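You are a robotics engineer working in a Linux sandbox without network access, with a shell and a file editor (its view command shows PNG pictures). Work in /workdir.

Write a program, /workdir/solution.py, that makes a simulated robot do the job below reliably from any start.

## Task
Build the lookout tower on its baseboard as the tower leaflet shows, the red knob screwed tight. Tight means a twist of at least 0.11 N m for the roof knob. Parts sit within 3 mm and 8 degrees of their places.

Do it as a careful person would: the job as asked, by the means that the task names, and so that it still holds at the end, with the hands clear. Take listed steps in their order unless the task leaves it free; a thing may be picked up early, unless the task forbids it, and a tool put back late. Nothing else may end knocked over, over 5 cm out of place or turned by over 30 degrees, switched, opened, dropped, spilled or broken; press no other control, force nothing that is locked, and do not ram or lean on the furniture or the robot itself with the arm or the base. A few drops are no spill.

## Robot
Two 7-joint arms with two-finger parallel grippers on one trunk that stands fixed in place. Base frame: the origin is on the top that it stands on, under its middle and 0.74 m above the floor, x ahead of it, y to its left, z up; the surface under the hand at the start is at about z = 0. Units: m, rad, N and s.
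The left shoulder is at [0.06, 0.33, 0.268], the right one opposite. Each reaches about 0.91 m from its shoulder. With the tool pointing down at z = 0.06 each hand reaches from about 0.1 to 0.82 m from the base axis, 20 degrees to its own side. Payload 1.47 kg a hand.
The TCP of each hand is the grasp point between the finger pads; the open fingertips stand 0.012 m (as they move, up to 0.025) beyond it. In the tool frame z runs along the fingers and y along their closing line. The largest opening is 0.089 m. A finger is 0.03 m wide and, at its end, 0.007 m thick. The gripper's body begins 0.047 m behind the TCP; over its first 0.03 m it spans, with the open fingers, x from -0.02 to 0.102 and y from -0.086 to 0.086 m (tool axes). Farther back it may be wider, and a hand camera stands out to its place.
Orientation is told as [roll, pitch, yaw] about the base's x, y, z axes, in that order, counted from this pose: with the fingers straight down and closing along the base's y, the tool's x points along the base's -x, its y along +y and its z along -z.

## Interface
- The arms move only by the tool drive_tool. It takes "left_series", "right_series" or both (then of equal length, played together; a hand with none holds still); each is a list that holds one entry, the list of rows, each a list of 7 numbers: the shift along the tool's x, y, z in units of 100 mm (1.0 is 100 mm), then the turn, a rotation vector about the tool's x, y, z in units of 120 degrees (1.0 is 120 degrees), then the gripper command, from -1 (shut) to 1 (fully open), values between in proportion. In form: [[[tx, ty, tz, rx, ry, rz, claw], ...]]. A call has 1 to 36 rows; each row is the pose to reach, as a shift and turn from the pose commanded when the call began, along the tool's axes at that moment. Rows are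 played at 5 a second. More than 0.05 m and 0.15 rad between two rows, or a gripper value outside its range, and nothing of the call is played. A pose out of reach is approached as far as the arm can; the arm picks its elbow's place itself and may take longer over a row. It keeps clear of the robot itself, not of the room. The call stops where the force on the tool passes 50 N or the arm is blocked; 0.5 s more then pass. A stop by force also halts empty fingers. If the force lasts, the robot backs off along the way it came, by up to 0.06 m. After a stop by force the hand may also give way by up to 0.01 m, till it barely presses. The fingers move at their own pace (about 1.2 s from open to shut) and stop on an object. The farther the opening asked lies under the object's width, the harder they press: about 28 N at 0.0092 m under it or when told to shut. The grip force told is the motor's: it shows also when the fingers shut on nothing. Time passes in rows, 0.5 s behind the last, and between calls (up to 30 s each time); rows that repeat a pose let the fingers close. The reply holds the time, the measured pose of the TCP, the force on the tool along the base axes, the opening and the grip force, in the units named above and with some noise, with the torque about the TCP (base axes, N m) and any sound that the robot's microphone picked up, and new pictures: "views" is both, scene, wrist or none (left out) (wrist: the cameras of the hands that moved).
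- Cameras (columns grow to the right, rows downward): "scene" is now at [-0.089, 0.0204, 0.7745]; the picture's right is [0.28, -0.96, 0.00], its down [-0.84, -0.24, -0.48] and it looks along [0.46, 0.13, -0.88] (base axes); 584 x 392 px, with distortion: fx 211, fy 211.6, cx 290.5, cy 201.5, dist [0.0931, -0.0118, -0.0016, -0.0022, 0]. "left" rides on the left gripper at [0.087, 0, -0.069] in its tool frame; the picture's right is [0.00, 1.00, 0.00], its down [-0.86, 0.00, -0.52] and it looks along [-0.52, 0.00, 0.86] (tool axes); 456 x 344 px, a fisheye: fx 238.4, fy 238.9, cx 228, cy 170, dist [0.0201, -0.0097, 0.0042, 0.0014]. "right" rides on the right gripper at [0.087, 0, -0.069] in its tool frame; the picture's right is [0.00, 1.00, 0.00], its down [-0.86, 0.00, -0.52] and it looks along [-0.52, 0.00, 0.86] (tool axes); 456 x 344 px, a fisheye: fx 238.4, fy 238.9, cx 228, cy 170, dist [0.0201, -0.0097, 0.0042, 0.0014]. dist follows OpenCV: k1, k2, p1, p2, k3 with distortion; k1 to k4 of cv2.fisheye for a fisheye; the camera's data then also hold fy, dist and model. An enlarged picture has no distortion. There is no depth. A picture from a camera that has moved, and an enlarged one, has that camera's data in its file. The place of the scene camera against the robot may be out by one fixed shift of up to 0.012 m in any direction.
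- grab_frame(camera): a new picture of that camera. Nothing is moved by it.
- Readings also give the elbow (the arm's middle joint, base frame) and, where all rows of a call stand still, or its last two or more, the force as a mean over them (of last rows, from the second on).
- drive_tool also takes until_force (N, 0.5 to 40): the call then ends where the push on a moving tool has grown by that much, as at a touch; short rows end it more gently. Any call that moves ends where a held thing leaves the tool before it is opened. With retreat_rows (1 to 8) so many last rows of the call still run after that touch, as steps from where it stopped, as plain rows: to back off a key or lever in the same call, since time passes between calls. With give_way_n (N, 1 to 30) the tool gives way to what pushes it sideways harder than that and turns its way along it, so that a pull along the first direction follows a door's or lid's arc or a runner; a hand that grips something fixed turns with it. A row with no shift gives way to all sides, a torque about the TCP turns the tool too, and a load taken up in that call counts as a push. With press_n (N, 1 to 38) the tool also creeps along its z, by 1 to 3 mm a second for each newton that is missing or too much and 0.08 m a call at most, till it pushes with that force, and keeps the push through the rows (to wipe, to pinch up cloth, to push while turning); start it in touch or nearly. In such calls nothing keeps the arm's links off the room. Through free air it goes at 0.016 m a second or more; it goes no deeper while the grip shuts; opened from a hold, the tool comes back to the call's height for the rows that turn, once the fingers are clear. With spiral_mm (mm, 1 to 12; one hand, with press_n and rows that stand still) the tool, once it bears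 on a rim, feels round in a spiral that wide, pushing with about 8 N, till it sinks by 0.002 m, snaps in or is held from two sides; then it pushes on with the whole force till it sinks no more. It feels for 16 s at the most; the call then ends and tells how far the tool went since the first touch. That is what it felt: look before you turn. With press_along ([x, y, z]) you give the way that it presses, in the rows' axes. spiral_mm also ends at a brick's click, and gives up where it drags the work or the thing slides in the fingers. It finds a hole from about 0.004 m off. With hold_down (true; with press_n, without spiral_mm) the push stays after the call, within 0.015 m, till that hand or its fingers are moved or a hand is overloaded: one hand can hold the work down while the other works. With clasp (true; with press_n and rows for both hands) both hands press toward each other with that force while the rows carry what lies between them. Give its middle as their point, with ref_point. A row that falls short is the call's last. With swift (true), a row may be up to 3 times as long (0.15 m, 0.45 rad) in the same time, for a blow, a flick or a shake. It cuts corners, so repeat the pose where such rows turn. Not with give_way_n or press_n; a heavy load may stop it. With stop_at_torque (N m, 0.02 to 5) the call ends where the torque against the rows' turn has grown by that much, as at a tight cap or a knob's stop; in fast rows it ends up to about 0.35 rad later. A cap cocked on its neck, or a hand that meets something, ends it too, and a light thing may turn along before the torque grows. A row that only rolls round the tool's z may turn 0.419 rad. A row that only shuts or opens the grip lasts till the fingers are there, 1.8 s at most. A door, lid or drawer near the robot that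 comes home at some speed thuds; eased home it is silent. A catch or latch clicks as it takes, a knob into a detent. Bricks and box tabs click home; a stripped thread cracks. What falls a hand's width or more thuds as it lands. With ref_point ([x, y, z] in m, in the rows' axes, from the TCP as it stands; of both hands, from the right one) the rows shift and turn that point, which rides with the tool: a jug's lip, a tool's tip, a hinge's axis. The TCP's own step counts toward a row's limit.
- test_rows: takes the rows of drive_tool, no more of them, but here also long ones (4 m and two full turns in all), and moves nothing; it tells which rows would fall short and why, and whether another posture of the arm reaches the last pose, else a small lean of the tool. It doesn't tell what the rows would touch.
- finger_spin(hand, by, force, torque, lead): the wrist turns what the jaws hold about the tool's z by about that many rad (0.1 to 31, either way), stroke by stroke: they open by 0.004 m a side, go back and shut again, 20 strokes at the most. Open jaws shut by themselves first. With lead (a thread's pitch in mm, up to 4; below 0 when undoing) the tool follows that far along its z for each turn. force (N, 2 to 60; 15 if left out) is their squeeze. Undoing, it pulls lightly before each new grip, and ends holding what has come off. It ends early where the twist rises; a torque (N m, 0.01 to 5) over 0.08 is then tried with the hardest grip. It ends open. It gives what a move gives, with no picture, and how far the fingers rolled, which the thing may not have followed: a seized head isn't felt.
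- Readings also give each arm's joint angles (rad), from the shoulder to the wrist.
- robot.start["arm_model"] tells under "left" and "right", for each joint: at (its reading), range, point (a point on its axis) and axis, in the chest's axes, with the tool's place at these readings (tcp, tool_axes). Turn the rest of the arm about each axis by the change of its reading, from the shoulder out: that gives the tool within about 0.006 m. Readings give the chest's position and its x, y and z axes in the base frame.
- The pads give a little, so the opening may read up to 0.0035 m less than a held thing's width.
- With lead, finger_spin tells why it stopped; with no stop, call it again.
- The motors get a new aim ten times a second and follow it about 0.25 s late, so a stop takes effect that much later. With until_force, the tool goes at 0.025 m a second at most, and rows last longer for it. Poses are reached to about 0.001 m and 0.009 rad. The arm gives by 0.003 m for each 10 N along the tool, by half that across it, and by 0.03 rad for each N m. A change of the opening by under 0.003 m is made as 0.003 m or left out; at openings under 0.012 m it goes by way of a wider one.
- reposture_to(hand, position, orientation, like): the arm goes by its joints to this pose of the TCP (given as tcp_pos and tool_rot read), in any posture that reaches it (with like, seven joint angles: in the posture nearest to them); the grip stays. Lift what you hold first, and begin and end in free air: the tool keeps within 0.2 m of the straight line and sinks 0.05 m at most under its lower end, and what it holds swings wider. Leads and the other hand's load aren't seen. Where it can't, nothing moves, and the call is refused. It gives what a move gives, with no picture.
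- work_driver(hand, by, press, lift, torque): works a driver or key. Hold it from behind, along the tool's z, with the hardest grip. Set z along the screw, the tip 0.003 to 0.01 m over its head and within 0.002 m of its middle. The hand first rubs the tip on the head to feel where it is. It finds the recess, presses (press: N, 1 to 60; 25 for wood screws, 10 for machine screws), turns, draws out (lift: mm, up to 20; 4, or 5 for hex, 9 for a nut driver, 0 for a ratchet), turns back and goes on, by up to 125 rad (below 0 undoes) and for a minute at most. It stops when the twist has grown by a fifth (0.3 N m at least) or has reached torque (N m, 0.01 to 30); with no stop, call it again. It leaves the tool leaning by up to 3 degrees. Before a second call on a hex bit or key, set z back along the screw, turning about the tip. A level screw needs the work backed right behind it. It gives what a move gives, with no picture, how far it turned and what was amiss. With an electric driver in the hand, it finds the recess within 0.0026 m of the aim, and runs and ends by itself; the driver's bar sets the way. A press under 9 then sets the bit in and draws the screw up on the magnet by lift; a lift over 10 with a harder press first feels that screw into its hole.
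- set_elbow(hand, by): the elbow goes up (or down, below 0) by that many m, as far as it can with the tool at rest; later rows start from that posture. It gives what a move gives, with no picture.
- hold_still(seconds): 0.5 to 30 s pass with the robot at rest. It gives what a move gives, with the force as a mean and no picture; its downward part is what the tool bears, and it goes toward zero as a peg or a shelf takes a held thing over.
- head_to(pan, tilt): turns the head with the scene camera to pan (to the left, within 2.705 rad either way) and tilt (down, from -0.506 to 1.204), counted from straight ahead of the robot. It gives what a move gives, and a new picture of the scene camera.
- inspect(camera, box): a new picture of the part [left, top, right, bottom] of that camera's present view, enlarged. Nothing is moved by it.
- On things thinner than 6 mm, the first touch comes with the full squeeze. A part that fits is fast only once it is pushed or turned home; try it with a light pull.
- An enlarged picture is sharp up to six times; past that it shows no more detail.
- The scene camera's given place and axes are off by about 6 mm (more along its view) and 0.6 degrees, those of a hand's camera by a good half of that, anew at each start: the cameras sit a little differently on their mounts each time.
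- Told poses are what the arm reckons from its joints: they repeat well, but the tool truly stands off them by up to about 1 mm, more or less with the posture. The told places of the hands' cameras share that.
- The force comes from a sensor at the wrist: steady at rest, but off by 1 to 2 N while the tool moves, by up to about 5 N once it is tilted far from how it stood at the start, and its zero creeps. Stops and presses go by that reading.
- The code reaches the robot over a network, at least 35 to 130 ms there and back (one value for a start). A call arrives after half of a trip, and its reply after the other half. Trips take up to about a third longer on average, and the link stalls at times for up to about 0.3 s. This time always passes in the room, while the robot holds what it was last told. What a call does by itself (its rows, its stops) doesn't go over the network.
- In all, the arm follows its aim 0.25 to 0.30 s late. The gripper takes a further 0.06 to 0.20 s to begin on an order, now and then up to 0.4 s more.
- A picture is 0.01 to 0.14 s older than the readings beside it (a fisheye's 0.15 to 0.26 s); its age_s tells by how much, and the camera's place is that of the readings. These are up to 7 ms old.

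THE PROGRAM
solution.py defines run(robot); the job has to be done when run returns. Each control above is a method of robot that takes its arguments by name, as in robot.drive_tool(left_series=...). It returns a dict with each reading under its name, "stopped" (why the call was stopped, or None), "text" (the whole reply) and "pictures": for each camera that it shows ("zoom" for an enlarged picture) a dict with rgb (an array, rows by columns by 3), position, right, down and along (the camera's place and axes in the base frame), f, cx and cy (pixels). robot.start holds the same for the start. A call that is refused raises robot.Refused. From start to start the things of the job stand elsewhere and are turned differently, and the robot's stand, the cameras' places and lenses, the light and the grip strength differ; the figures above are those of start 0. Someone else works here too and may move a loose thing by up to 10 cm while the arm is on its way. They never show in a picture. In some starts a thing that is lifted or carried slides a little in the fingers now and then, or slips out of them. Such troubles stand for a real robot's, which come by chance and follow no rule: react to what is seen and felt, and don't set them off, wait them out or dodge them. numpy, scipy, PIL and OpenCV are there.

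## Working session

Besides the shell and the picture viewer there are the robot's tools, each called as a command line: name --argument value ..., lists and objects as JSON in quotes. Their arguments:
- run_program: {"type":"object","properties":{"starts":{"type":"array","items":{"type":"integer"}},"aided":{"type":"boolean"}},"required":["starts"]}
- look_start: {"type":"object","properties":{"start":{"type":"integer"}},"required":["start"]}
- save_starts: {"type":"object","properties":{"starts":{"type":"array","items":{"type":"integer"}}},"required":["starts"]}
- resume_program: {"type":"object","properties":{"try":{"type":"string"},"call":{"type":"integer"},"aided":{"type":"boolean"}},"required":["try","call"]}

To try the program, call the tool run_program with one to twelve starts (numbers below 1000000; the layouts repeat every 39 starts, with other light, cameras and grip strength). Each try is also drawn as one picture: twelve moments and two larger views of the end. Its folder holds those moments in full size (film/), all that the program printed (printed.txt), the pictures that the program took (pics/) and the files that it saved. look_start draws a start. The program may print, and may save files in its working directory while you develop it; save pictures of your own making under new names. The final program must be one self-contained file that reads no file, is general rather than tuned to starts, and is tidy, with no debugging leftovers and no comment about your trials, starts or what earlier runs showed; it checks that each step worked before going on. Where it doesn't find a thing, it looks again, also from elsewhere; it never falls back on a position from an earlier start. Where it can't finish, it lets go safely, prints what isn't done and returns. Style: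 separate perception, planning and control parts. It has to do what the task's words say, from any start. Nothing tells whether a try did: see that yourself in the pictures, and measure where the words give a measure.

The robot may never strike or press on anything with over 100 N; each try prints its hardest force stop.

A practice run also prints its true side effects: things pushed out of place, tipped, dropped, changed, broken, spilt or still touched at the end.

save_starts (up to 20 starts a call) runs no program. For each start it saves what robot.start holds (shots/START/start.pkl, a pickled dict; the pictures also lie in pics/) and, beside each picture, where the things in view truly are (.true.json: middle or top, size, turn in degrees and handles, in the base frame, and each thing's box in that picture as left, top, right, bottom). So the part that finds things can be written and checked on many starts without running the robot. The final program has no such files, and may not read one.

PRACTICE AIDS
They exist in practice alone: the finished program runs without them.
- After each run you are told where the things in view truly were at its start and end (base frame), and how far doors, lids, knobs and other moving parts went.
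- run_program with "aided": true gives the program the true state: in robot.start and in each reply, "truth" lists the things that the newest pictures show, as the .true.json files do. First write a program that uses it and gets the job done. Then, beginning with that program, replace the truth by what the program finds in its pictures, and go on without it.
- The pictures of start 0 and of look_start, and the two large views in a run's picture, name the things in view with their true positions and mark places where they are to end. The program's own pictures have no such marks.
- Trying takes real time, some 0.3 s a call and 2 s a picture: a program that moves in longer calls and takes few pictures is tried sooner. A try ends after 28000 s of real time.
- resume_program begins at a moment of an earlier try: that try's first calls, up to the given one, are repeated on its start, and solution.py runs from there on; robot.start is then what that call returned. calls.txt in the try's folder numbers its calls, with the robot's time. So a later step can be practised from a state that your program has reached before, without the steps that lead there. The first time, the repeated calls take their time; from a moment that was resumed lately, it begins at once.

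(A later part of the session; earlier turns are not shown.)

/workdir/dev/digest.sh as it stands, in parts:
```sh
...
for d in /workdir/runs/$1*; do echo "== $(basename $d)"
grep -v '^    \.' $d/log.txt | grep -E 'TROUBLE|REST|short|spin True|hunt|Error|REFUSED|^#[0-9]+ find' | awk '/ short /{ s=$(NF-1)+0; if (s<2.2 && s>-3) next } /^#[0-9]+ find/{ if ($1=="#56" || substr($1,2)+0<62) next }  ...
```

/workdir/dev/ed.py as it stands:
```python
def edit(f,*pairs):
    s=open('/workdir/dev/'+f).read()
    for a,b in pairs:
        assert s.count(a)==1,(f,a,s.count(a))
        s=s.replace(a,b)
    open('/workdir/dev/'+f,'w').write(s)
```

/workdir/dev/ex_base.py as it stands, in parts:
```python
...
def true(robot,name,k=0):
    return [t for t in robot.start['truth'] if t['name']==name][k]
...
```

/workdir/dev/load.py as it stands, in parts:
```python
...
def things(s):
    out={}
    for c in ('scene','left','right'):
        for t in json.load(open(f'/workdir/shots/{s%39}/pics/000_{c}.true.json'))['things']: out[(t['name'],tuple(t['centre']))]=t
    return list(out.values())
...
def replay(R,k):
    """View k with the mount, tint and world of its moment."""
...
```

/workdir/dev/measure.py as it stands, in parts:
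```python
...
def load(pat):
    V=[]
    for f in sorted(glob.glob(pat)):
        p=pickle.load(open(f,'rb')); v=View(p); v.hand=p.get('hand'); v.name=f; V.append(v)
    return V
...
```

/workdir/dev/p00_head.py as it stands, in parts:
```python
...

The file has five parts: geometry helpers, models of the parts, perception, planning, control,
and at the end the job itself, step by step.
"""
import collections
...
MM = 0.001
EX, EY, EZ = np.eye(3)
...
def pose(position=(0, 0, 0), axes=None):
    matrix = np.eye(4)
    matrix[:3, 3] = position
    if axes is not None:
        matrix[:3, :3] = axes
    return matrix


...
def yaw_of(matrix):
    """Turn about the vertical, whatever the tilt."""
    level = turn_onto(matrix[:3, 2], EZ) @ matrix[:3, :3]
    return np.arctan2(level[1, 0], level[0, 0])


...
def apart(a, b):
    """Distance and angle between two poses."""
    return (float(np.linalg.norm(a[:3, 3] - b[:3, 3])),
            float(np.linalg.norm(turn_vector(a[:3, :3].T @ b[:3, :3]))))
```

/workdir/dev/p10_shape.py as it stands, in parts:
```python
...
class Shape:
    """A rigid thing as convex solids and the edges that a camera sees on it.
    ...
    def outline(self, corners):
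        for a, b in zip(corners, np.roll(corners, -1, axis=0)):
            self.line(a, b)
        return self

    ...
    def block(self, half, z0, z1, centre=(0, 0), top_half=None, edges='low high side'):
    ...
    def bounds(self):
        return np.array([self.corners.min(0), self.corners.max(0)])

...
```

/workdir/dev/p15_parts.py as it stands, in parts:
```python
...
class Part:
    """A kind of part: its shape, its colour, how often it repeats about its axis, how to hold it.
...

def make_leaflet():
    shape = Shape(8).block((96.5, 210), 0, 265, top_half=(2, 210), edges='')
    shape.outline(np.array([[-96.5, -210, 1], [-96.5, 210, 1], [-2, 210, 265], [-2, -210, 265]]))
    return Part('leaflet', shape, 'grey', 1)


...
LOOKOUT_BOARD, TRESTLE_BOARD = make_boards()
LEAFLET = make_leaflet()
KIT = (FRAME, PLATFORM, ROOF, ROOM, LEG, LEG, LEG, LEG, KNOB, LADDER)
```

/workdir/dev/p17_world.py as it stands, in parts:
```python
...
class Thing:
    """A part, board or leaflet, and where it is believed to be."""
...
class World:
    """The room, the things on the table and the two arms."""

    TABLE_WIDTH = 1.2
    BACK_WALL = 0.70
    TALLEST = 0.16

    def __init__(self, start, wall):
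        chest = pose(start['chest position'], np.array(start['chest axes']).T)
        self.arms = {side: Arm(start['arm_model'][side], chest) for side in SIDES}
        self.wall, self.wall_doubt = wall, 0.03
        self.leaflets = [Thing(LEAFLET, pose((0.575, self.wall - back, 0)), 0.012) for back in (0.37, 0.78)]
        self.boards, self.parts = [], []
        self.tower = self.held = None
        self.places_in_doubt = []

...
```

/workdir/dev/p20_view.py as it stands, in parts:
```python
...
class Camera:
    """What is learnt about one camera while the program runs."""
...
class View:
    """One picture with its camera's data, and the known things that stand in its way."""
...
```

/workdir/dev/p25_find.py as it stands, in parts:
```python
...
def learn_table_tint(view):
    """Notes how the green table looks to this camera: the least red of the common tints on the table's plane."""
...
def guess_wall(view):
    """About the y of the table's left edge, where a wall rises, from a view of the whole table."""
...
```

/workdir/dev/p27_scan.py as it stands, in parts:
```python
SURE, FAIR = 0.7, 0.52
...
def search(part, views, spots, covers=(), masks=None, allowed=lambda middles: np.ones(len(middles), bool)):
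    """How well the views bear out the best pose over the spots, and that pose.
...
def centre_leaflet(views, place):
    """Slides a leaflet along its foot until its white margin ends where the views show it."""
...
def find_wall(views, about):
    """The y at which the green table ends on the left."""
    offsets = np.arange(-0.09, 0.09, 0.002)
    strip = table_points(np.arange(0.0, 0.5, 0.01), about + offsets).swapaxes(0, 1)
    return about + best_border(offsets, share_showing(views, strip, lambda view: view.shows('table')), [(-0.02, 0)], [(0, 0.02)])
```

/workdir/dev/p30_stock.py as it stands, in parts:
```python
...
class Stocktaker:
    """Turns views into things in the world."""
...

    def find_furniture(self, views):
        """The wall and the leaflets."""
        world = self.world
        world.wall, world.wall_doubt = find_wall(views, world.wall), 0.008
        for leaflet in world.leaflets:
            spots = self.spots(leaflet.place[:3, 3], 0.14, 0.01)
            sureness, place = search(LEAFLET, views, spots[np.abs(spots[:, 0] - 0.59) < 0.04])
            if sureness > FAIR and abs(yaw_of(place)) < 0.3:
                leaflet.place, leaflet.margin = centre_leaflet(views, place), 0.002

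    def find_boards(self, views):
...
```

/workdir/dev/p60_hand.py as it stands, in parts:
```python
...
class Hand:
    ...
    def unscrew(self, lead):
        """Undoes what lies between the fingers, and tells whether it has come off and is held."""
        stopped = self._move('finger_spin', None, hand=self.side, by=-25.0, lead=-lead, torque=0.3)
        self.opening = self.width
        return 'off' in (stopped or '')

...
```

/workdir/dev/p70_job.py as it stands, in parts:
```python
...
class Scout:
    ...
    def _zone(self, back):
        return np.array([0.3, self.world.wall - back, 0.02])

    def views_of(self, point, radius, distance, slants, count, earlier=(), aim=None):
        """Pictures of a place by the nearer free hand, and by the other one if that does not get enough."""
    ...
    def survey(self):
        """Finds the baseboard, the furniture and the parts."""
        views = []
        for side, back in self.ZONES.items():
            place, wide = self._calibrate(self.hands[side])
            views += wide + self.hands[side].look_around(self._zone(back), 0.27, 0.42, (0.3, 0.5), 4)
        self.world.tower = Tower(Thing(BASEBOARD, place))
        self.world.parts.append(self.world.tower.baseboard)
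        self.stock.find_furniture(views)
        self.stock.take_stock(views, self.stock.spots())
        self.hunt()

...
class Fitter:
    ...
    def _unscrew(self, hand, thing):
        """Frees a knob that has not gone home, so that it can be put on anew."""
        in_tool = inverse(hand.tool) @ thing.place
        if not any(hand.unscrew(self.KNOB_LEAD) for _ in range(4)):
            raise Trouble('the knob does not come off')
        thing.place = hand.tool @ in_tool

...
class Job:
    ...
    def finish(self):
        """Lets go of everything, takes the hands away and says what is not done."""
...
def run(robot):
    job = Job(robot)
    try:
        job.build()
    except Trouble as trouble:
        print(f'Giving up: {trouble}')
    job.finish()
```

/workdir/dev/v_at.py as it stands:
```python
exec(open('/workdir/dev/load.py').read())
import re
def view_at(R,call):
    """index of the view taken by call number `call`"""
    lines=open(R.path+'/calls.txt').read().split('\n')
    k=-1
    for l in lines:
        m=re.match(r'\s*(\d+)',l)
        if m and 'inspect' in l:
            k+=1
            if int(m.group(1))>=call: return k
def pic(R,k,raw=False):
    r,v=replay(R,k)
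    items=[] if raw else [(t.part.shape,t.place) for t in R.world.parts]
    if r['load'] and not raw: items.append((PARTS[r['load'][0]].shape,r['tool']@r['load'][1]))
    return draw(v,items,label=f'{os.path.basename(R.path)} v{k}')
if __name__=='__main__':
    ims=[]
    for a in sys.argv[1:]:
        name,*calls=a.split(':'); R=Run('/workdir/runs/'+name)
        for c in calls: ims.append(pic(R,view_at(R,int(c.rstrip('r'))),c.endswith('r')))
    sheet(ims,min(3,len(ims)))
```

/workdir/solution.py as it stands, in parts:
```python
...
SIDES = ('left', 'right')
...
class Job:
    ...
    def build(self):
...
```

```bash
cd /workdir; cat dev/load.py; cat dev/t_world.py; ls shots | wc -l; ls shots/0 shots/0/pics; python3 - <<'E'
import json,glob
for s in range(0,39):
    fs=glob.glob(f'/workdir/shots/{s}/**/*scene*.true.json',recursive=True)
    if not fs: continue
    d=json.load(open(fs[0]))
    if s==0: print(str(d)[:600])
E
```

```text
import pickle,glob,sys,os,json,time
for _f in sorted(glob.glob('/workdir/dev/p[0-9]*.py')): exec(compile(open(_f).read(),_f,'exec'))
def things(s):
    out={}
    for c in ('scene','left','right'):
        for t in json.load(open(f'/workdir/shots/{s%39}/pics/000_{c}.true.json'))['things']: out[(t['name'],tuple(t['centre']))]=t
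    return list(out.values())
def sheet(ims,cols,out='/tmp/m.png'):
    h=max(i.shape[0] for i in ims); w=max(i.shape[1] for i in ims)
    W=np.zeros((h*-(-len(ims)//cols),w*cols,3),np.uint8)
    for k,i in enumerate(ims): W[h*(k//cols):h*(k//cols)+i.shape[0],w*(k%cols):w*(k%cols)+i.shape[1]]=i
    cv2.imwrite(out,W[:,:,::-1])
def draw(v,items,gamma=0.8,label=None,covers=()):
    im=np.ascontiguousarray((255*(v.rgb/255)**gamma).astype(np.uint8))
    for k,(S,T) in enumerate(items):
        P,_=S.edges_from(apply(inverse(T),v.eye)); W=apply(T,P); W=W[v.open_to(W,covers)]
        for u in v.project(W):
            if abs(u).max()<2000: cv2.circle(im,tuple(int(x*16) for x in u),11,[(0,255,255),(255,0,255),(255,255,0)][k%3],-1,cv2.LINE_AA,4)
    if label: cv2.putText(im,str(label),(3,12),0,0.45,(255,255,0))
    return im
class Run:
    """A saved survey run."""
        s.path=path; s.start=pickle.load(open(path+'/start.pkl','rb'))
        v=View(s.start['pictures']['scene'],Camera()); learn_table_tint(v); s.scene=v
        s.world=World(s.start,guess_wall(v)); s.dev={h:Camera() for h in SIDES}
        s.recs=[pickle.load(open(f,'rb')) for f in sorted(glob.glob(path+'/v[0-9]*.pkl'))]
        s.views=[s.view(r) for r in s.recs]
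    def view(s,r):
        covers=[(gripper_shape(round(r['width']/MM)),r['tool'],1.5*MM)]+[(links_shape(s.world.arms[h],r['joints'][h]),np.eye(4),0.0) for h in SIDES]
        v=View(r['pic'],s.dev[r['side']],covers); v.side=r['side']; return v
def runof(s,pat='*'):
    return sorted(glob.glob(f'/workdir/runs/{pat}_start{s}'))[-1]
NAMES={'tower baseboard':BASEBOARD,'tower leg':LEG,'brace frame':FRAME,'tower platform':PLATFORM,'lookout room':ROOM,'tower roof':ROOF,'roof knob':KNOB,'toy ladder':LADDER,'lookout board':LOOKOUT_BOARD,'trestle board':TRESTLE_BOARD}
def truth(R): return R.start['truth']
def tpose(t):
    p=NAMES[t['name']]; ax=turn(EZ*np.radians(t['yaw']))@turn(EX*np.radians(t['tilt'] if t['tilt']>30 else 0))
    if t['name']=='trestle board': return pose([*t['centre'][:2],0],ax)
    return pose(np.array(t['centre'])-ax@p.shape.middle,ax)
SURVEYS=sorted(glob.glob('/workdir/runs/00[89]_start*'),key=lambda p:int(p.split('start')[1]))
PARTS={p.name:p for p in (BASEBOARD,*KIT,LOOKOUT_BOARD,TRESTLE_BOARD,LEAFLET)}
def replay(R,k):
    """View k with the mount, tint and world of its moment."""
    r=R.recs[k]; v=R.views[k]; v.device.mount=r['mount']
    if r.get('tint') is not None: v.device.table_tint=r['tint']
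    elif v.device.table_tint is None: learn_table_tint([x for x in R.views if x.side==v.side][0])
    ts=[Thing(PARTS[n],P) for n,P in r['parts']]
    R.world.leaflets=[t for t in ts if t.part is LEAFLET]; R.world.boards=[t for t in ts if t.part in (LOOKOUT_BOARD,TRESTLE_BOARD)]
    R.world.parts=[t for t in ts if t.part in (BASEBOARD,*KIT)]
    return r,v
def note(*a): pass
def describe(tr):
    f=lambda h:f"{np.degrees(angle_between(h.tool[:3,2],-EZ)):.0f}°/{h.opening*1000:.0f}/{h.cost:.1f}"
    return f"{tr.thing.part.name[:5]} {tr.side[0]} {f(tr.pick)}>{f(tr.put)}{'' if tr.final else ' REST'+str(np.round(tr.put.place[:2,3],2))+'t%.0f'%np.degrees(tilt_of(tr.put.place))}"
def assemble(w):
    """Makes the tower of a replayed world from what sits on the seats."""
    w.tower=Tower([t for t in w.parts if t.part is BASEBOARD][0])
    for st in STEPS:
        for t in w.parts:
            if t.part is st.part and np.linalg.norm(t.place[:3,3]-w.tower.seat(st)[:3,3])<0.002: w.tower.built[st]=t
    w.wall_doubt=0.008
    for l in w.leaflets: l.margin=0.002
def planner_of(w):
    P={h:Pilot(w,h) for h in SIDES}
    park={h:P[h].parking for h in SIDES}
    for h in SIDES: P[h].other_joints=park[P[h].other_side]
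    return Planner(w,P)
exec(open('/workdir/dev/load.py').read())
for s in range(39):
    st=pickle.load(open(f'/workdir/shots/{s}/start.pkl','rb'))
    if s==0: print(st['arm_model']['left']['range'], st.keys(), {k:v for k,v in st['pictures']['left'].items() if k!='rgb'})
    v=View(st['pictures']['scene'],Camera()); learn_table_tint(v); sides=find_table_sides(v)
    w=World(st,sides); P={h:Pilot(w,h) for h in SIDES}
    q={h:np.array(st[h+'_joint angles']) for h in SIDES}
    out=[]
    t0=time.time()
    for h in SIDES:
        p=P[h]; p.other_joints=q[p.other_side]
        park=p.parking(0.089); g0=p.gaps(q[h][None],0.089).min()
        r=p.route(q[h],park,0.089)
        out.append(f"{h} tcp {np.round(st[h+'_tcp_pos'],2)} gap {g0*1000:.0f} park {np.round(park,1)} route {None if r is None else len(r)}")
        q[h]=park
    print(s,np.round(sides[1],3),' | '.join(out),round(time.time()-t0,1))
39
shots/0:
pics
start.pkl

shots/0/pics:
000_left.json
000_left.png
000_left.true.json
000_right.json
000_right.png
000_right.true.json
000_scene.json
000_scene.png
000_scene.true.json
{'time_s': 0.0, 'things': [{'name': 'tower baseboard', 'centre': [0.347, 0.149, 0.018], 'size': [0.15, 0.17, 0.035], 'yaw': 90.0, 'tilt': 0, 'foot_top_z': [0.0, 0.035], 'box': [266, 174, 311, 218]}, {'name': 'tower leg', 'centre': [0.239, 0.595, 0.067], 'size': [0.02, 0.02, 0.115], 'yaw': -99.0, 'tilt': 0, 'foot_top_z': [0.009, 0.124]}, {'name': 'tower leg', 'centre': [0.229, 0.534, 0.067], 'size': [0.02, 0.02, 0.115], 'yaw': -99.0, 'tilt': 0, 'foot_top_z': [0.009, 0.124]}, {'name': 'tower leg', 'centre': [0.22, 0.473, 0.067], 'size': [0.02, 0.02, 0.115], 'yaw': -99.0, 'tilt': 0, 'foot_top_z':
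```

```bash
cd /workdir; cat dev/t_at.py; ls runs/024_start40 | head -8; ls runs/024_start40 | wc -l; du -sh runs; df -h /workdir | tail -1
```

```text
"""t_at.py run:call ... : plans the rest of the job from the world as it was believed at that call"""
import sys; ARGS=sys.argv[1:]
exec(open('/workdir/dev/t_seq.py').read().split("if __name__")[0]); exec(open('/workdir/dev/v_at.py').read().split("if __name__")[0].split('\n',1)[1]); exec(open('/workdir/dev/why.py').read())
def world_at(name,call):
    path='/workdir/runs/'+name; start=pickle.load(open(path+'/start.pkl','rb'))
    R=type('R',(),dict(path=path)); r=pickle.load(open(path+'/v%03d.pkl'%view_at(R,call),'rb'))
    ts=[Thing(PARTS[n],P) for n,P in r['parts']]
    steamer=max((t for t in ts if t.part is LEAFLET),key=lambda t:t.place[1,3])
    w=World(start,round((steamer.place[1,3]+0.365)/0.05)*0.05)
    w.leaflets=[t for t in ts if t.part is LEAFLET]; w.boards=[t for t in ts if t.part in (LOOKOUT_BOARD,TRESTLE_BOARD)]
    w.parts=[t for t in ts if t.part in (BASEBOARD,*KIT)]; assemble(w)
    return w
if __name__=='__main__':
    for a in ARGS:
        name,call=a.split(':'); w=world_at(name,int(call)); print('wall',w.wall)
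        simulate(w,a,True,w.tower.steps_left)
calls.txt
film.png
log.txt
printed.txt
solution.py
v000.pkl
v001.pkl
v002.pkl
120
5.0G	runs
/dev/vda        252G  6.5G   75G   8% /
```

```bash
cd /workdir; ls runs/*/start.pkl | wc -l; ls runs | wc -l; ls runs/024_start40 | tail -4; ls runs/024*/start.pkl runs/023*/start.pkl; python3 - <<'E'
import pickle,glob,numpy as np
np.set_printoptions(precision=3,suppress=True)
for d in sorted(glob.glob('/workdir/runs/02[1-4]_*')):
    fs=sorted(glob.glob(d+'/v*.pkl'))
    if not fs: print(d,'none'); continue
    r0=pickle.load(open(fs[0],'rb')); r=pickle.load(open(fs[-1],'rb'))
    a=[P for n,P in r0['parts'] if n=='leaflet']; b=[P for n,P in r['parts'] if n=='leaflet']
    print(d[-11:], round(a[0][1,3]+.37,2), *[f"({P[0,3]:.3f} {P[1,3]-A[1,3]:+.3f} {np.degrees(np.arctan2(P[1,0],P[0,0])):+.0f})" for A,P in zip(a,b)])
E
```

```text
49
93
v111.pkl
v112.pkl
v113.pkl
v114.pkl
/workdir/runs/021_start30 none
022_start15 0.55 (0.575 +0.000 +0) (0.575 +0.000 +0)
022_start16 0.54 (0.604 +0.013 +0) (0.604 -0.037 -0)
022_start18 0.69 (0.605 +0.015 +0) (0.597 -0.047 +2)
022_start19 0.65 (0.605 -0.159 -2) (0.575 +0.000 +0)
022_start22 0.65 (0.605 +0.003 -0) (0.589 -0.077 +2)
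022_start26 0.69 (0.606 +0.011 +0) (0.603 -0.120 +0)
022_start29 0.74 (0.606 +0.015 -0) (0.600 -0.027 +0)
022_start30 0.57 (0.605 -0.010 +0) (0.604 -0.060 -0)
022_start32 0.67 (0.604 -0.016 +0) (0.605 -0.065 +0)
022_start35 0.65 (0.606 +0.004 -0) (0.591 -0.039 +1)
/022_start4 0.65 (0.605 +0.008 +0) (0.586 -0.047 -0)
/022_start6 0.65 (0.606 +0.000 +0) (0.594 -0.081 -2)
023_start15 0.54 (0.605 +0.016 +0) (0.582 -0.059 -1)
023_start23 0.76 (0.606 -0.003 +0) (0.607 -0.054 -0)
023_start24 0.67 (0.606 -0.009 -0) (0.579 -0.064 -5)
023_start27 0.64 (0.605 +0.012 -0) (0.582 -0.059 +4)
023_start28 0.71 (0.606 -0.009 +0) (0.607 -0.060 -0)
023_start31 0.55 (0.605 -0.084 -0) (0.605 -0.047 +0)
023_start36 0.66 (0.605 -0.008 -0) (0.605 -0.058 -0)
023_start39 0.77 (0.605 -0.017 -0) (0.605 -0.065 -0)
023_start41 0.53 (0.605 +0.021 +0) (0.605 -0.031 -0)
023_start44 0.56 (0.605 -0.002 +0) (0.592 -0.063 -2)
023_start59 0.72 (0.605 -0.016 +0) (0.605 -0.065 -0)
023_start77 0.73 (0.605 -0.021 +0) (0.605 -0.071 -0)
024_start27 0.64 (0.605 +0.012 +0) (0.582 -0.060 +4)
024_start28 0.71 (0.606 -0.011 +0) (0.605 -0.059 +0)
024_start40 0.67 (0.607 -0.020 -0) (0.606 +0.105 -0)
024_start42 0.67 (0.606 -0.012 +0) (0.598 -0.047 +1)
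024_start43 0.66 (0.605 -0.003 +0) (0.586 -0.059 -0)
024_start45 0.67 (0.607 -0.016 -0) (0.595 -0.097 -1)
024_start46 0.75 (0.606 +0.001 +0) (0.606 -0.048 +0)
024_start47 0.65 (0.606 -0.001 +0) (0.605 -0.050 -0)
024_start48 0.55 (0.604 +0.012 +0) (0.605 -0.040 -0)
024_start49 0.76 (0.606 -0.003 -0) (0.607 -0.053 -1)
024_start50 0.56 (0.606 -0.003 -0) (0.600 -0.056 -1)
024_start51 0.64 (0.605 +0.013 +0) (0.605 -0.049 +0)ls: cannot access 'runs/024*/start.pkl': No such file or directory
ls: cannot access 'runs/023*/start.pkl': No such file or directory
```

```bash
cd /workdir; python3 - <<'E'
exec(open('/workdir/dev/load.py').read())
print(collections.Counter(t['name'] for s in range(39) for t in things(s)))
for s in range(0,39):
    st=pickle.load(open(f'/workdir/shots/{s}/start.pkl','rb'))
    v=View(st['pictures']['scene'],Camera()); learn_table_tint(v); w=guess_wall(v)
    print(s,round(w,3),[(t['name'][:6],t['centre'][0],round(w-t['centre'][1],3),t['yaw']) for t in things(s) if 'leaf' in t['name']].__repr__().replace('np.float64',''))
E
```

```text
Counter({'tower leg': 156, 'tower baseboard': 39, 'brace frame': 39, 'tower platform': 39, 'lookout room': 39, 'tower roof': 39, 'toy ladder': 39, 'roof knob': 39, 'tower leaflet': 37, 'lookout board': 36, 'trestle board': 33, 'steamer leaflet': 29, 'long notched log': 13, 'long rough log': 2, 'short rough log': 2, 'longest rough log': 2, 'shortest rough log': 1})
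0 0.766 [('tower ', 0.604, (0.841), -90.0)]
1 0.65 [('tower ', 0.604, (0.825), -90.0), ('steame', 0.604, (0.365), -90.0)]
2 0.534 [('steame', 0.604, (0.349), -90.0), ('tower ', 0.604, (0.809), -90.0)]
3 0.646 [('steame', 0.604, (0.361), -90.0), ('tower ', 0.597, (0.809), -89.0)]
4 0.646 [('steame', 0.604, (0.361), -90.0), ('tower ', 0.585, (0.827), -90.0)]
5 0.57 [('tower ', 0.59, (0.855), -92.0), ('steame', 0.604, (0.385), -90.0)]
6 0.654 [('tower ', 0.592, (0.86), -91.0), ('steame', 0.604, (0.369), -90.0)]
7 0.73 [('tower ', 0.604, (0.805), -90.0), ('steame', 0.604, (0.345), -90.0)]
8 0.626 [('tower ', 0.604, (0.801), -90.0), ('steame', 0.604, (0.341), -90.0)]
9 0.546 [('tower ', 0.604, (0.821), -90.0), ('steame', 0.604, (0.361), -90.0)]
10 0.758 [('tower ', 0.604, (0.833), -90.0)]
11 0.538 [('steame', 0.604, (0.353), -90.0), ('tower ', 0.599, (0.817), -91.0)]
12 0.638 [('tower ', 0.603, (0.823), -90.0), ('steame', 0.604, (0.353), -90.0)]
13 0.714 [('tower ', 0.597, (0.832), -89.0), ('steame', 0.604, (0.379), -90.0)]
14 0.678 [('steame', 0.604, (0.393), -90.0), ('tower ', 0.595, (0.842), -91.0)]
15 0.55 [('steame', 0.604, (0.365), -90.0), ('tower ', 0.58, (0.849), -91.0)]
16 0.542 [('steame', 0.604, (0.357), -90.0), ('tower ', 0.604, (0.817), -90.0)]
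17 0.554 [('tower ', 0.589, (0.813), -90.0), ('steame', 0.604, (0.369), -90.0)]
18 0.69 [('tower ', 0.595, (0.827), -88.0)]
19 0.654 [('tower ', 0.579, (0.838), -91.0), ('steame', 0.604, (0.369), -90.0)]
20 0.698 [('tower ', 0.604, (0.823), -90.0), ('steame', 0.604, (0.363), -90.0)]
21 0.762 [('tower ', 0.588, (0.838), -89.0), ('steame', 0.604, (0.377), -90.0)]
22 0.65 [('tower ', 0.587, (0.855), -88.0), ('steame', 0.604, (0.365), -90.0)]
23 0.758 [('tower ', 0.604, (0.833), -90.0)]
24 0.666 [('steame', 0.604, (0.381), -90.0), ('tower ', 0.578, (0.846), -95.0)]
25 0.754 [('tower ', 0.6, (0.829), -90.0)]
26 0.694 [('steame', 0.604, (0.359), -90.0), ('tower ', 0.601, (0.9), -89.0)]
27 0.642 [('tower ', 0.581, (0.838), -86.0), ('steame', 0.604, (0.357), -90.0)]
28 0.714 [('tower ', 0.604, (0.839), -90.0)]
29 0.742 [('tower ', 0.598, (0.806), -90.0), ('steame', 0.604, (0.357), -90.0)]
30 0.566 []
31 0.554 []
32 0.67 [('tower ', 0.604, (0.845), -90.0), ('steame', 0.604, (0.385), -90.0)]
33 0.75 [('tower ', 0.58, (0.82), -93.0)]
34 0.75 [('tower ', 0.582, (0.851), -92.0)]
35 0.654 [('tower ', 0.59, (0.82), -89.0), ('steame', 0.604, (0.369), -90.0)]
36 0.662 [('tower ', 0.604, (0.837), -90.0), ('steame', 0.604, (0.377), -90.0)]
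37 0.654 [('tower ', 0.598, (0.844), -89.0), ('steame', 0.604, (0.369), -90.0)]
38 0.674 [('steame', 0.604, (0.339), -90.0), ('tower ', 0.604, (0.799), -90.0)]
```

```bash
cd /workdir/dev; cat ed.py; python3 - <<'E'
from ed import edit
edit('p00_head.py',('''The file has five parts: geometry helpers, models of the parts, perception, planning, control,
and at the end the job itself, step by step.
''','''The sections are geometry, models, perception, planning, control and the job itself. Parts are found by
fitting their edges to pictures from the hands' cameras, carried over by whichever hand has a free way,
lowered by sight and touch, and looked at again on their seats.
'''))
edit('p15_parts.py',('''def make_leaflet():
    shape = Shape(8).block((96.5, 210), 0, 265, top_half=(2, 210), edges='')
    shape.outline(np.array([[-96.5, -210, 1], [-96.5, 210, 1], [-2, 210, 265], [-2, -210, 265]]))
    return Part('leaflet', shape, 'grey', 1)
''','''def make_tent_card(name, half):
    shape = Shape(8).block((96.5, half), 0, 265, top_half=(2, half), edges='')
    shape.outline(np.array([[-96.5, -half, 1], [-96.5, half, 1], [-2, half, 265], [-2, -half, 265]]))
    return Part(name, shape, 'grey', 1)
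'''),('LEAFLET = make_leaflet()',"LEAFLET, BACK_STRIP = make_tent_card('leaflet', 210), make_tent_card('back strip', 600)"))
edit('p17_world.py',('''        self.leaflets = [Thing(LEAFLET, pose((0.575, self.wall - back, 0)), 0.012) for back in (0.37, 0.78)]
''','''        self.leaflets = [Thing(BACK_STRIP, pose((self.BACK_WALL - 0.125, wall - self.TABLE_WIDTH / 2, 0)), 0.012)]
'''),('''    """The room, the things on the table and the two arms."""
''','''    """The room, the things on the table and the two arms.

    The whole back strip of the table is kept clear of until the leaflets that stand there have been measured.
    """
'''))
edit('p30_stock.py',('''    def find_furniture(self, views):
        """The wall and the leaflets."""
        world = self.world
        world.wall, world.wall_doubt = find_wall(views, world.wall), 0.008
        for leaflet in world.leaflets:
            spots = self.spots(leaflet.place[:3, 3], 0.14, 0.01)
            sureness, place = search(LEAFLET, views, spots[np.abs(spots[:, 0] - 0.59) < 0.04])
            if sureness > FAIR and abs(yaw_of(place)) < 0.3:
                leaflet.place, leaflet.margin = centre_leaflet(views, place), 0.002
''','''    def measure_wall(self, views):
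        self.world.wall, self.world.wall_doubt = find_wall(views, self.world.wall), 0.008

    def find_leaflets(self, views):
        """Measures the two leaflets that stand side by side before the back wall; tells whether both were seen."""
        world, places = self.world, []
        for side in (-1, 1):
            about = np.array([world.BACK_WALL - 0.11, world.wall - world.TABLE_WIDTH / 2 + side * 0.23])
            spots = self.spots(about, 0.1, 0.01)
            sureness, place = search(LEAFLET, views, spots[np.abs(spots[:, 0] - about[0]) < 0.04])
            note('leaflet', round(sureness, 2), place is not None and (place[:3, 3], np.degrees(yaw_of(place))))
            if sureness > FAIR and abs(yaw_of(place)) < 0.3:
                places.append(centre_leaflet(views, place))
        if len(places) < 2 or apart(*places)[0] < 1.9 * LEAFLET.shape.bounds[1, 1]:
            return False
        world.leaflets = [Thing(LEAFLET, place, 0.002) for place in places]
        return True
'''))
edit('p70_job.py',('''        self.stock.find_furniture(views)
''','''        self.stock.measure_wall(views)
        if not self.stock.find_leaflets(views):
            feet = [self._zone(self.MIDDLE + side * 0.23) + 0.2 * EX for side in (-1, 1)]
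            self.stock.find_leaflets([view for foot in feet for view in self.views_of(foot, 0.3, 0.42, (0.5, 0.7), 2)])
'''))
edit('load.py',('TRESTLE_BOARD,LEAFLET)}','TRESTLE_BOARD,LEAFLET,BACK_STRIP)}'),
 ("s.start=pickle.load(open(path+'/start.pkl','rb'))","s.start=start_of(path)"),
 ("class Run:","def start_of(path):\n    f=path+'/start.pkl'\n    return pickle.load(open(f if os.path.exists(f) else '/workdir/shots/%d/start.pkl'%(int(path.split('start')[1])%39),'rb'))\nclass Run:"),
 ("if t.part is LEAFLET]; R.world.boards","if t.part in (LEAFLET,BACK_STRIP)]; R.world.boards"))
edit('t_at.py',("start=pickle.load(open(path+'/start.pkl','rb'))","start=start_of(path)"))
E
cat > t_leaf.py <<'E'
import sys; ARGS=sys.argv[1:]
exec(open('/workdir/dev/load.py').read())
def note(*a):
    if a[0]=='leaflet': OUT.append(a[1])
for d in sorted(sum((glob.glob(f'/workdir/runs/{a}*') for a in ARGS),[])):
    s=int(d.split('start')[1]); R=Run(d); OUT=[]
    ks=[k for k in range(min(24,len(R.recs))) if R.recs[k]['radius'] in (0.24,0.27)]
    for k in ks: replay(R,k)
    w=World(R.start,guess_wall(R.scene)); st=Stocktaker(w); views=[R.views[k] for k in ks]
    t0=time.time(); st.measure_wall(views); ok=st.find_leaflets(views)
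    true=[t for t in things(s) if 'leaf' in t['name']]
    errs=[min((np.round((l.place[:2,3]-t['centre'][:2])/MM).astype(int) for l in w.leaflets),key=np.linalg.norm).tolist() for t in true] if ok else None
    print(d[-11:],len(ks),ok,[float(x) for x in OUT],errs,round(time.time()-t0,1),flush=True)
E
cd ..; (python3 dev/t_leaf.py 022 023_start[1-3] > /tmp/a.txt 2>&1 &  python3 dev/t_leaf.py 024 023_start[4-9] > /tmp/b.txt 2>&1; wait); cat /tmp/a.txt /tmp/b.txt
```

```text
def edit(f,*pairs):
    s=open('/workdir/dev/'+f).read()
    for a,b in pairs:
        assert s.count(a)==1,(f,a,s.count(a))
        s=s.replace(a,b)
    open('/workdir/dev/'+f,'w').write(s)
022_start15 4 False [0.0, 0.0] None 0.5
022_start16 10 True [0.76, 0.79] [[0, 0], [1, -1]] 3.3
022_start18 10 True [0.78, 0.77] [[2, 0]] 3.1
022_start19 10 False [0.68, 0.66] None 3.0
022_start22 10 True [0.8, 0.77] [[2, 0], [1, -2]] 3.3
022_start26 10 True [0.8, 0.75] [[2, -1], [2, -1]] 3.0
022_start29 10 True [0.82, 0.79] [[2, -1], [2, 2]] 3.2
022_start30 10 True [0.76, 0.75] [] 3.2
022_start32 10 True [0.8, 0.77] [[1, 0], [0, -2]] 3.2
022_start35 10 True [0.78, 0.79] [[1, 2], [2, 3]] 3.5
/022_start4 10 True [0.87, 0.81] [[1, -1], [1, 0]] 3.4
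/022_start6 10 True [0.74, 0.81] [[2, -1], [2, -1]] 3.2
023_start15 10 True [0.71, 0.78] [[1, -1], [5, 0]] 3.3
023_start23 10 True [0.78, 0.67] [[3, -1]] 3.2
023_start24 10 True [0.81, 0.84] [[2, 2], [1, 2]] 3.3
023_start27 10 True [0.87, 0.83] [[1, -1], [1, -1]] 3.1
023_start28 10 True [0.8, 0.72] [[3, -1]] 3.2
023_start31 10 False [0.74, 0.63] None 3.2
023_start36 10 True [0.85, 0.8] [[1, -1], [1, -1]] 3.3
023_start39 10 True [0.81, 0.73] [[1, 0]] 3.3
023_start41 10 True [0.83, 0.76] [[1, 1], [1, -2]] 3.1
023_start44 10 True [0.85, 0.8] [[2, -1], [1, 1]] 3.2
023_start59 10 True [0.77, 0.77] [[1, 2], [1, 2]] 3.1
023_start77 10 True [0.71, 0.81] [[1, 0], [1, -1]] 3.1
024_start27 10 True [0.86, 0.82] [[1, -2], [1, -1]] 3.0
024_start28 10 True [0.84, 0.8] [[1, 0]] 3.2
024_start40 10 True [0.66, 0.77] [[2, -29], [3, -1]] 3.1
024_start42 10 True [0.88, 0.83] [[2, -1], [1, 2]] 3.2
024_start43 10 True [0.81, 0.7] [[1, 0], [1, 0]] 3.2
024_start45 10 True [0.75, 0.74] [[3, -1], [3, -1]] 3.4
024_start46 10 True [0.78, 0.78] [[2, 1], [2, 0]] 3.3
024_start47 10 True [0.88, 0.73] [[1, -1], [2, -1]] 3.3
024_start48 10 True [0.78, 0.79] [[1, 1], [0, 3]] 3.3
024_start49 10 True [0.7, 0.79] [[3, 0]] 3.2
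024_start50 10 True [0.8, 0.81] [[2, 0], [1, 1]] 3.1
024_start51 10 True [0.8, 0.81] [[2, -2], [1, 0]] 3.3
```

```bash
cd /workdir; cat > build.sh <<'E'
#!/bin/bash
# ./build.sh final | ./build.sh dev [main file]
cd /workdir
if [ "$1" = final ]; then cat dev/p[0-9]*.py | grep -v '^ *note(' > solution.py
else cat dev/p[0-9]*.py dev/devlog.py ${@:2} > solution.py; fi
python3 -c "import ast;ast.parse(open('/workdir/solution.py').read())" && wc -l solution.py
E
grep -n -B3 -A3 'spin True' runs/024_start51/log.txt | cut -c1-420
cat > dev/m_unscrew.py <<'E'

def run(robot):
    side = min(SIDES, key=lambda s: robot.start[s + '_tcp_pos'][2])
    for _ in range(4):
        r = robot.finger_spin(hand=side, by=-25.0, lead=-1.5, torque=0.3)
        print(side, repr(r['stopped']), r[side + '_tcp_pos'], r[side + '_width'], [l for l in r['text'].split('\n') if l and not l.startswith(('left', 'right', 'chest', 'head'))])
        if 'off' in (r['stopped'] or ''): break
E
./build.sh dev dev/m_unscrew.py
```

```text
577-    .445 t=987.0 drive r n=1 {'until_force': 7} p=[0.2572, 0.0404, 0.2556] r=[0.0, -0.002, 0.889] F=[0.1, 0.8, 0.3] T=[-0.12, 0.0, -0.02] w=0.038 
578-        err [0.1,-0.1,-0.16] [0.09,-0.07,-0.]
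579-    .446 t=1023.3 finge r n=0 {'by': 18.0, 'lead': 1.5, 'torque': 0.16} p=[0.258, 0.04, 0.2558] r=[-0.012, -0.005, 1.997] F=[-0.1, 0.9, 0.4] T=[-0.14, -0.04, -0.01] w=0.038 fingers rolled: 5.533 / strokes: 4 / stopped: the twist at the wrist rose to the torque asked for
580:#446 spin True [258.,40.,255.8]
581-    .447 t=1024.4 drive r n=1  p=[0.258, 0.04, 0.2558] r=[-0.012, -0.005, 1.997] F=[-0.3, 0.9, 0.5] T=[-0.14, -0.06, 0.0] w=0.054 
582-        err [0.,0.,0.] [-0.,-0.,0.]
583-    .448 t=1027.1 drive r n=6 {'until_force': 15} p=[0.258, 0.0397, 0.3089] r=[-0.014, -0.005, 1.997] F=[-0.3, 0.7, 0.2] T=[-0.1, -0.05, -0.01] w=0.054 
2743 solution.py
```

resume_program --try "024_start51" --call 446

```text
start 51: the program ran to its end; ended at 1204 s after 3 calls; force stops 0; side effects: tower knob is still touched; picture: runs/025_start51/film.png
truly, at the start (base frame, m): tower baseboard middle [0.272, 0.035, 0.018], turned 66.0 degrees; tower leg middle [0.234, 0.485, 0.067], turned -93.0 degrees; tower leg middle [0.231, 0.423, 0.067], turned -93.0 degrees; tower leg middle [0.228, 0.361, 0.067], turned -93.0 degrees; tower leg middle [0.225, 0.299, 0.067], turned -93.0 degrees; brace frame middle [0.372, 0.435, 0.022], turned -93.0 degrees; tower platform middle [0.184, -0.212, 0.06], turned -157.0 degrees; lookout room middle [0.208, -0.379, 0.031], turned 156.0 degrees; tower roof middle [0.34, -0.194, 0.027], turned -176.0 degrees; toy ladder middle [0.197, 0.174, 0.007], turned 168.0 degrees; roof knob middle [0.336, -0.392, 0.021], turned 98.0 degrees; tower leaflet middle [0.603, -0.185, 0.133], turned -90.0 degrees; steamer leaflet middle [0.604, 0.285, 0.133], turned -90.0 degrees; lookout board middle [0.333, -0.292, 0.005],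 turned -91.0 degrees; trestle board middle [0.319, 0.387, 0.009], turned -93.0 degrees
truly, at the end (base frame, m): tower baseboard middle [0.272, 0.034, 0.018], turned 66.0 degrees; tower leg middle [0.276, -0.007, 0.079], turned 100.0 degrees; tower leg middle [0.306, 0.059, 0.079], turned -31.0 degrees; tower leg middle [0.24, 0.088, 0.079], turned -137.0 degrees; tower leg middle [0.211, 0.022, 0.079], turned -123.0 degrees; brace frame middle [0.258, 0.041, 0.074], turned 66.0 degrees; tower platform middle [0.258, 0.041, 0.178], turned 156.0 degrees; lookout room middle [0.258, 0.041, 0.16], turned 66.0 degrees; tower roof middle [0.258, 0.041, 0.2], turned -114.0 degrees; toy ladder middle [0.38, 0.196, 0.068], turned 180.0 degrees; roof knob middle [0.253, 0.039, 0.248], turned -38.0 degrees; lookout board middle [0.333, -0.292, 0.005], turned -91.0 degrees; trestle board middle [0.319, 0.387, 0.009], turned -93.0 degrees
right None [0.2567, 0.039, 0.2628] 0.0385 ['t: 1094.9', 'fingers rolled: -17.453', 'strokes: 6']
right None [0.2554, 0.0388, 0.2682] 0.0385 ['t: 1157.9', 'fingers rolled: -12.566', 'strokes: 5']
right 'it has come off its thread and is still held' [0.2556, 0.0412, 0.2788] 0.026 ['t: 1203.8', 'fingers rolled: -9.425', 'strokes: 4', 'stopped: it has come off its thread and is still held']
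```

```bash
cd /workdir/dev; python3 - <<'E'
from ed import edit
edit('p70_job.py',("hand.unscrew(self.KNOB_LEAD) for _ in range(4)","hand.unscrew(self.KNOB_LEAD) for _ in range(5)"),
("""        print(f'Giving up: {trouble}')
    job.finish()""","""        print(f'Giving up: {trouble}')
    finally:
        job.finish()"""))
E
cd ..; ./build.sh dev; rm -rf runs/01[0-9]_start*/v*.pkl
```

```text
2737 solution.py
```

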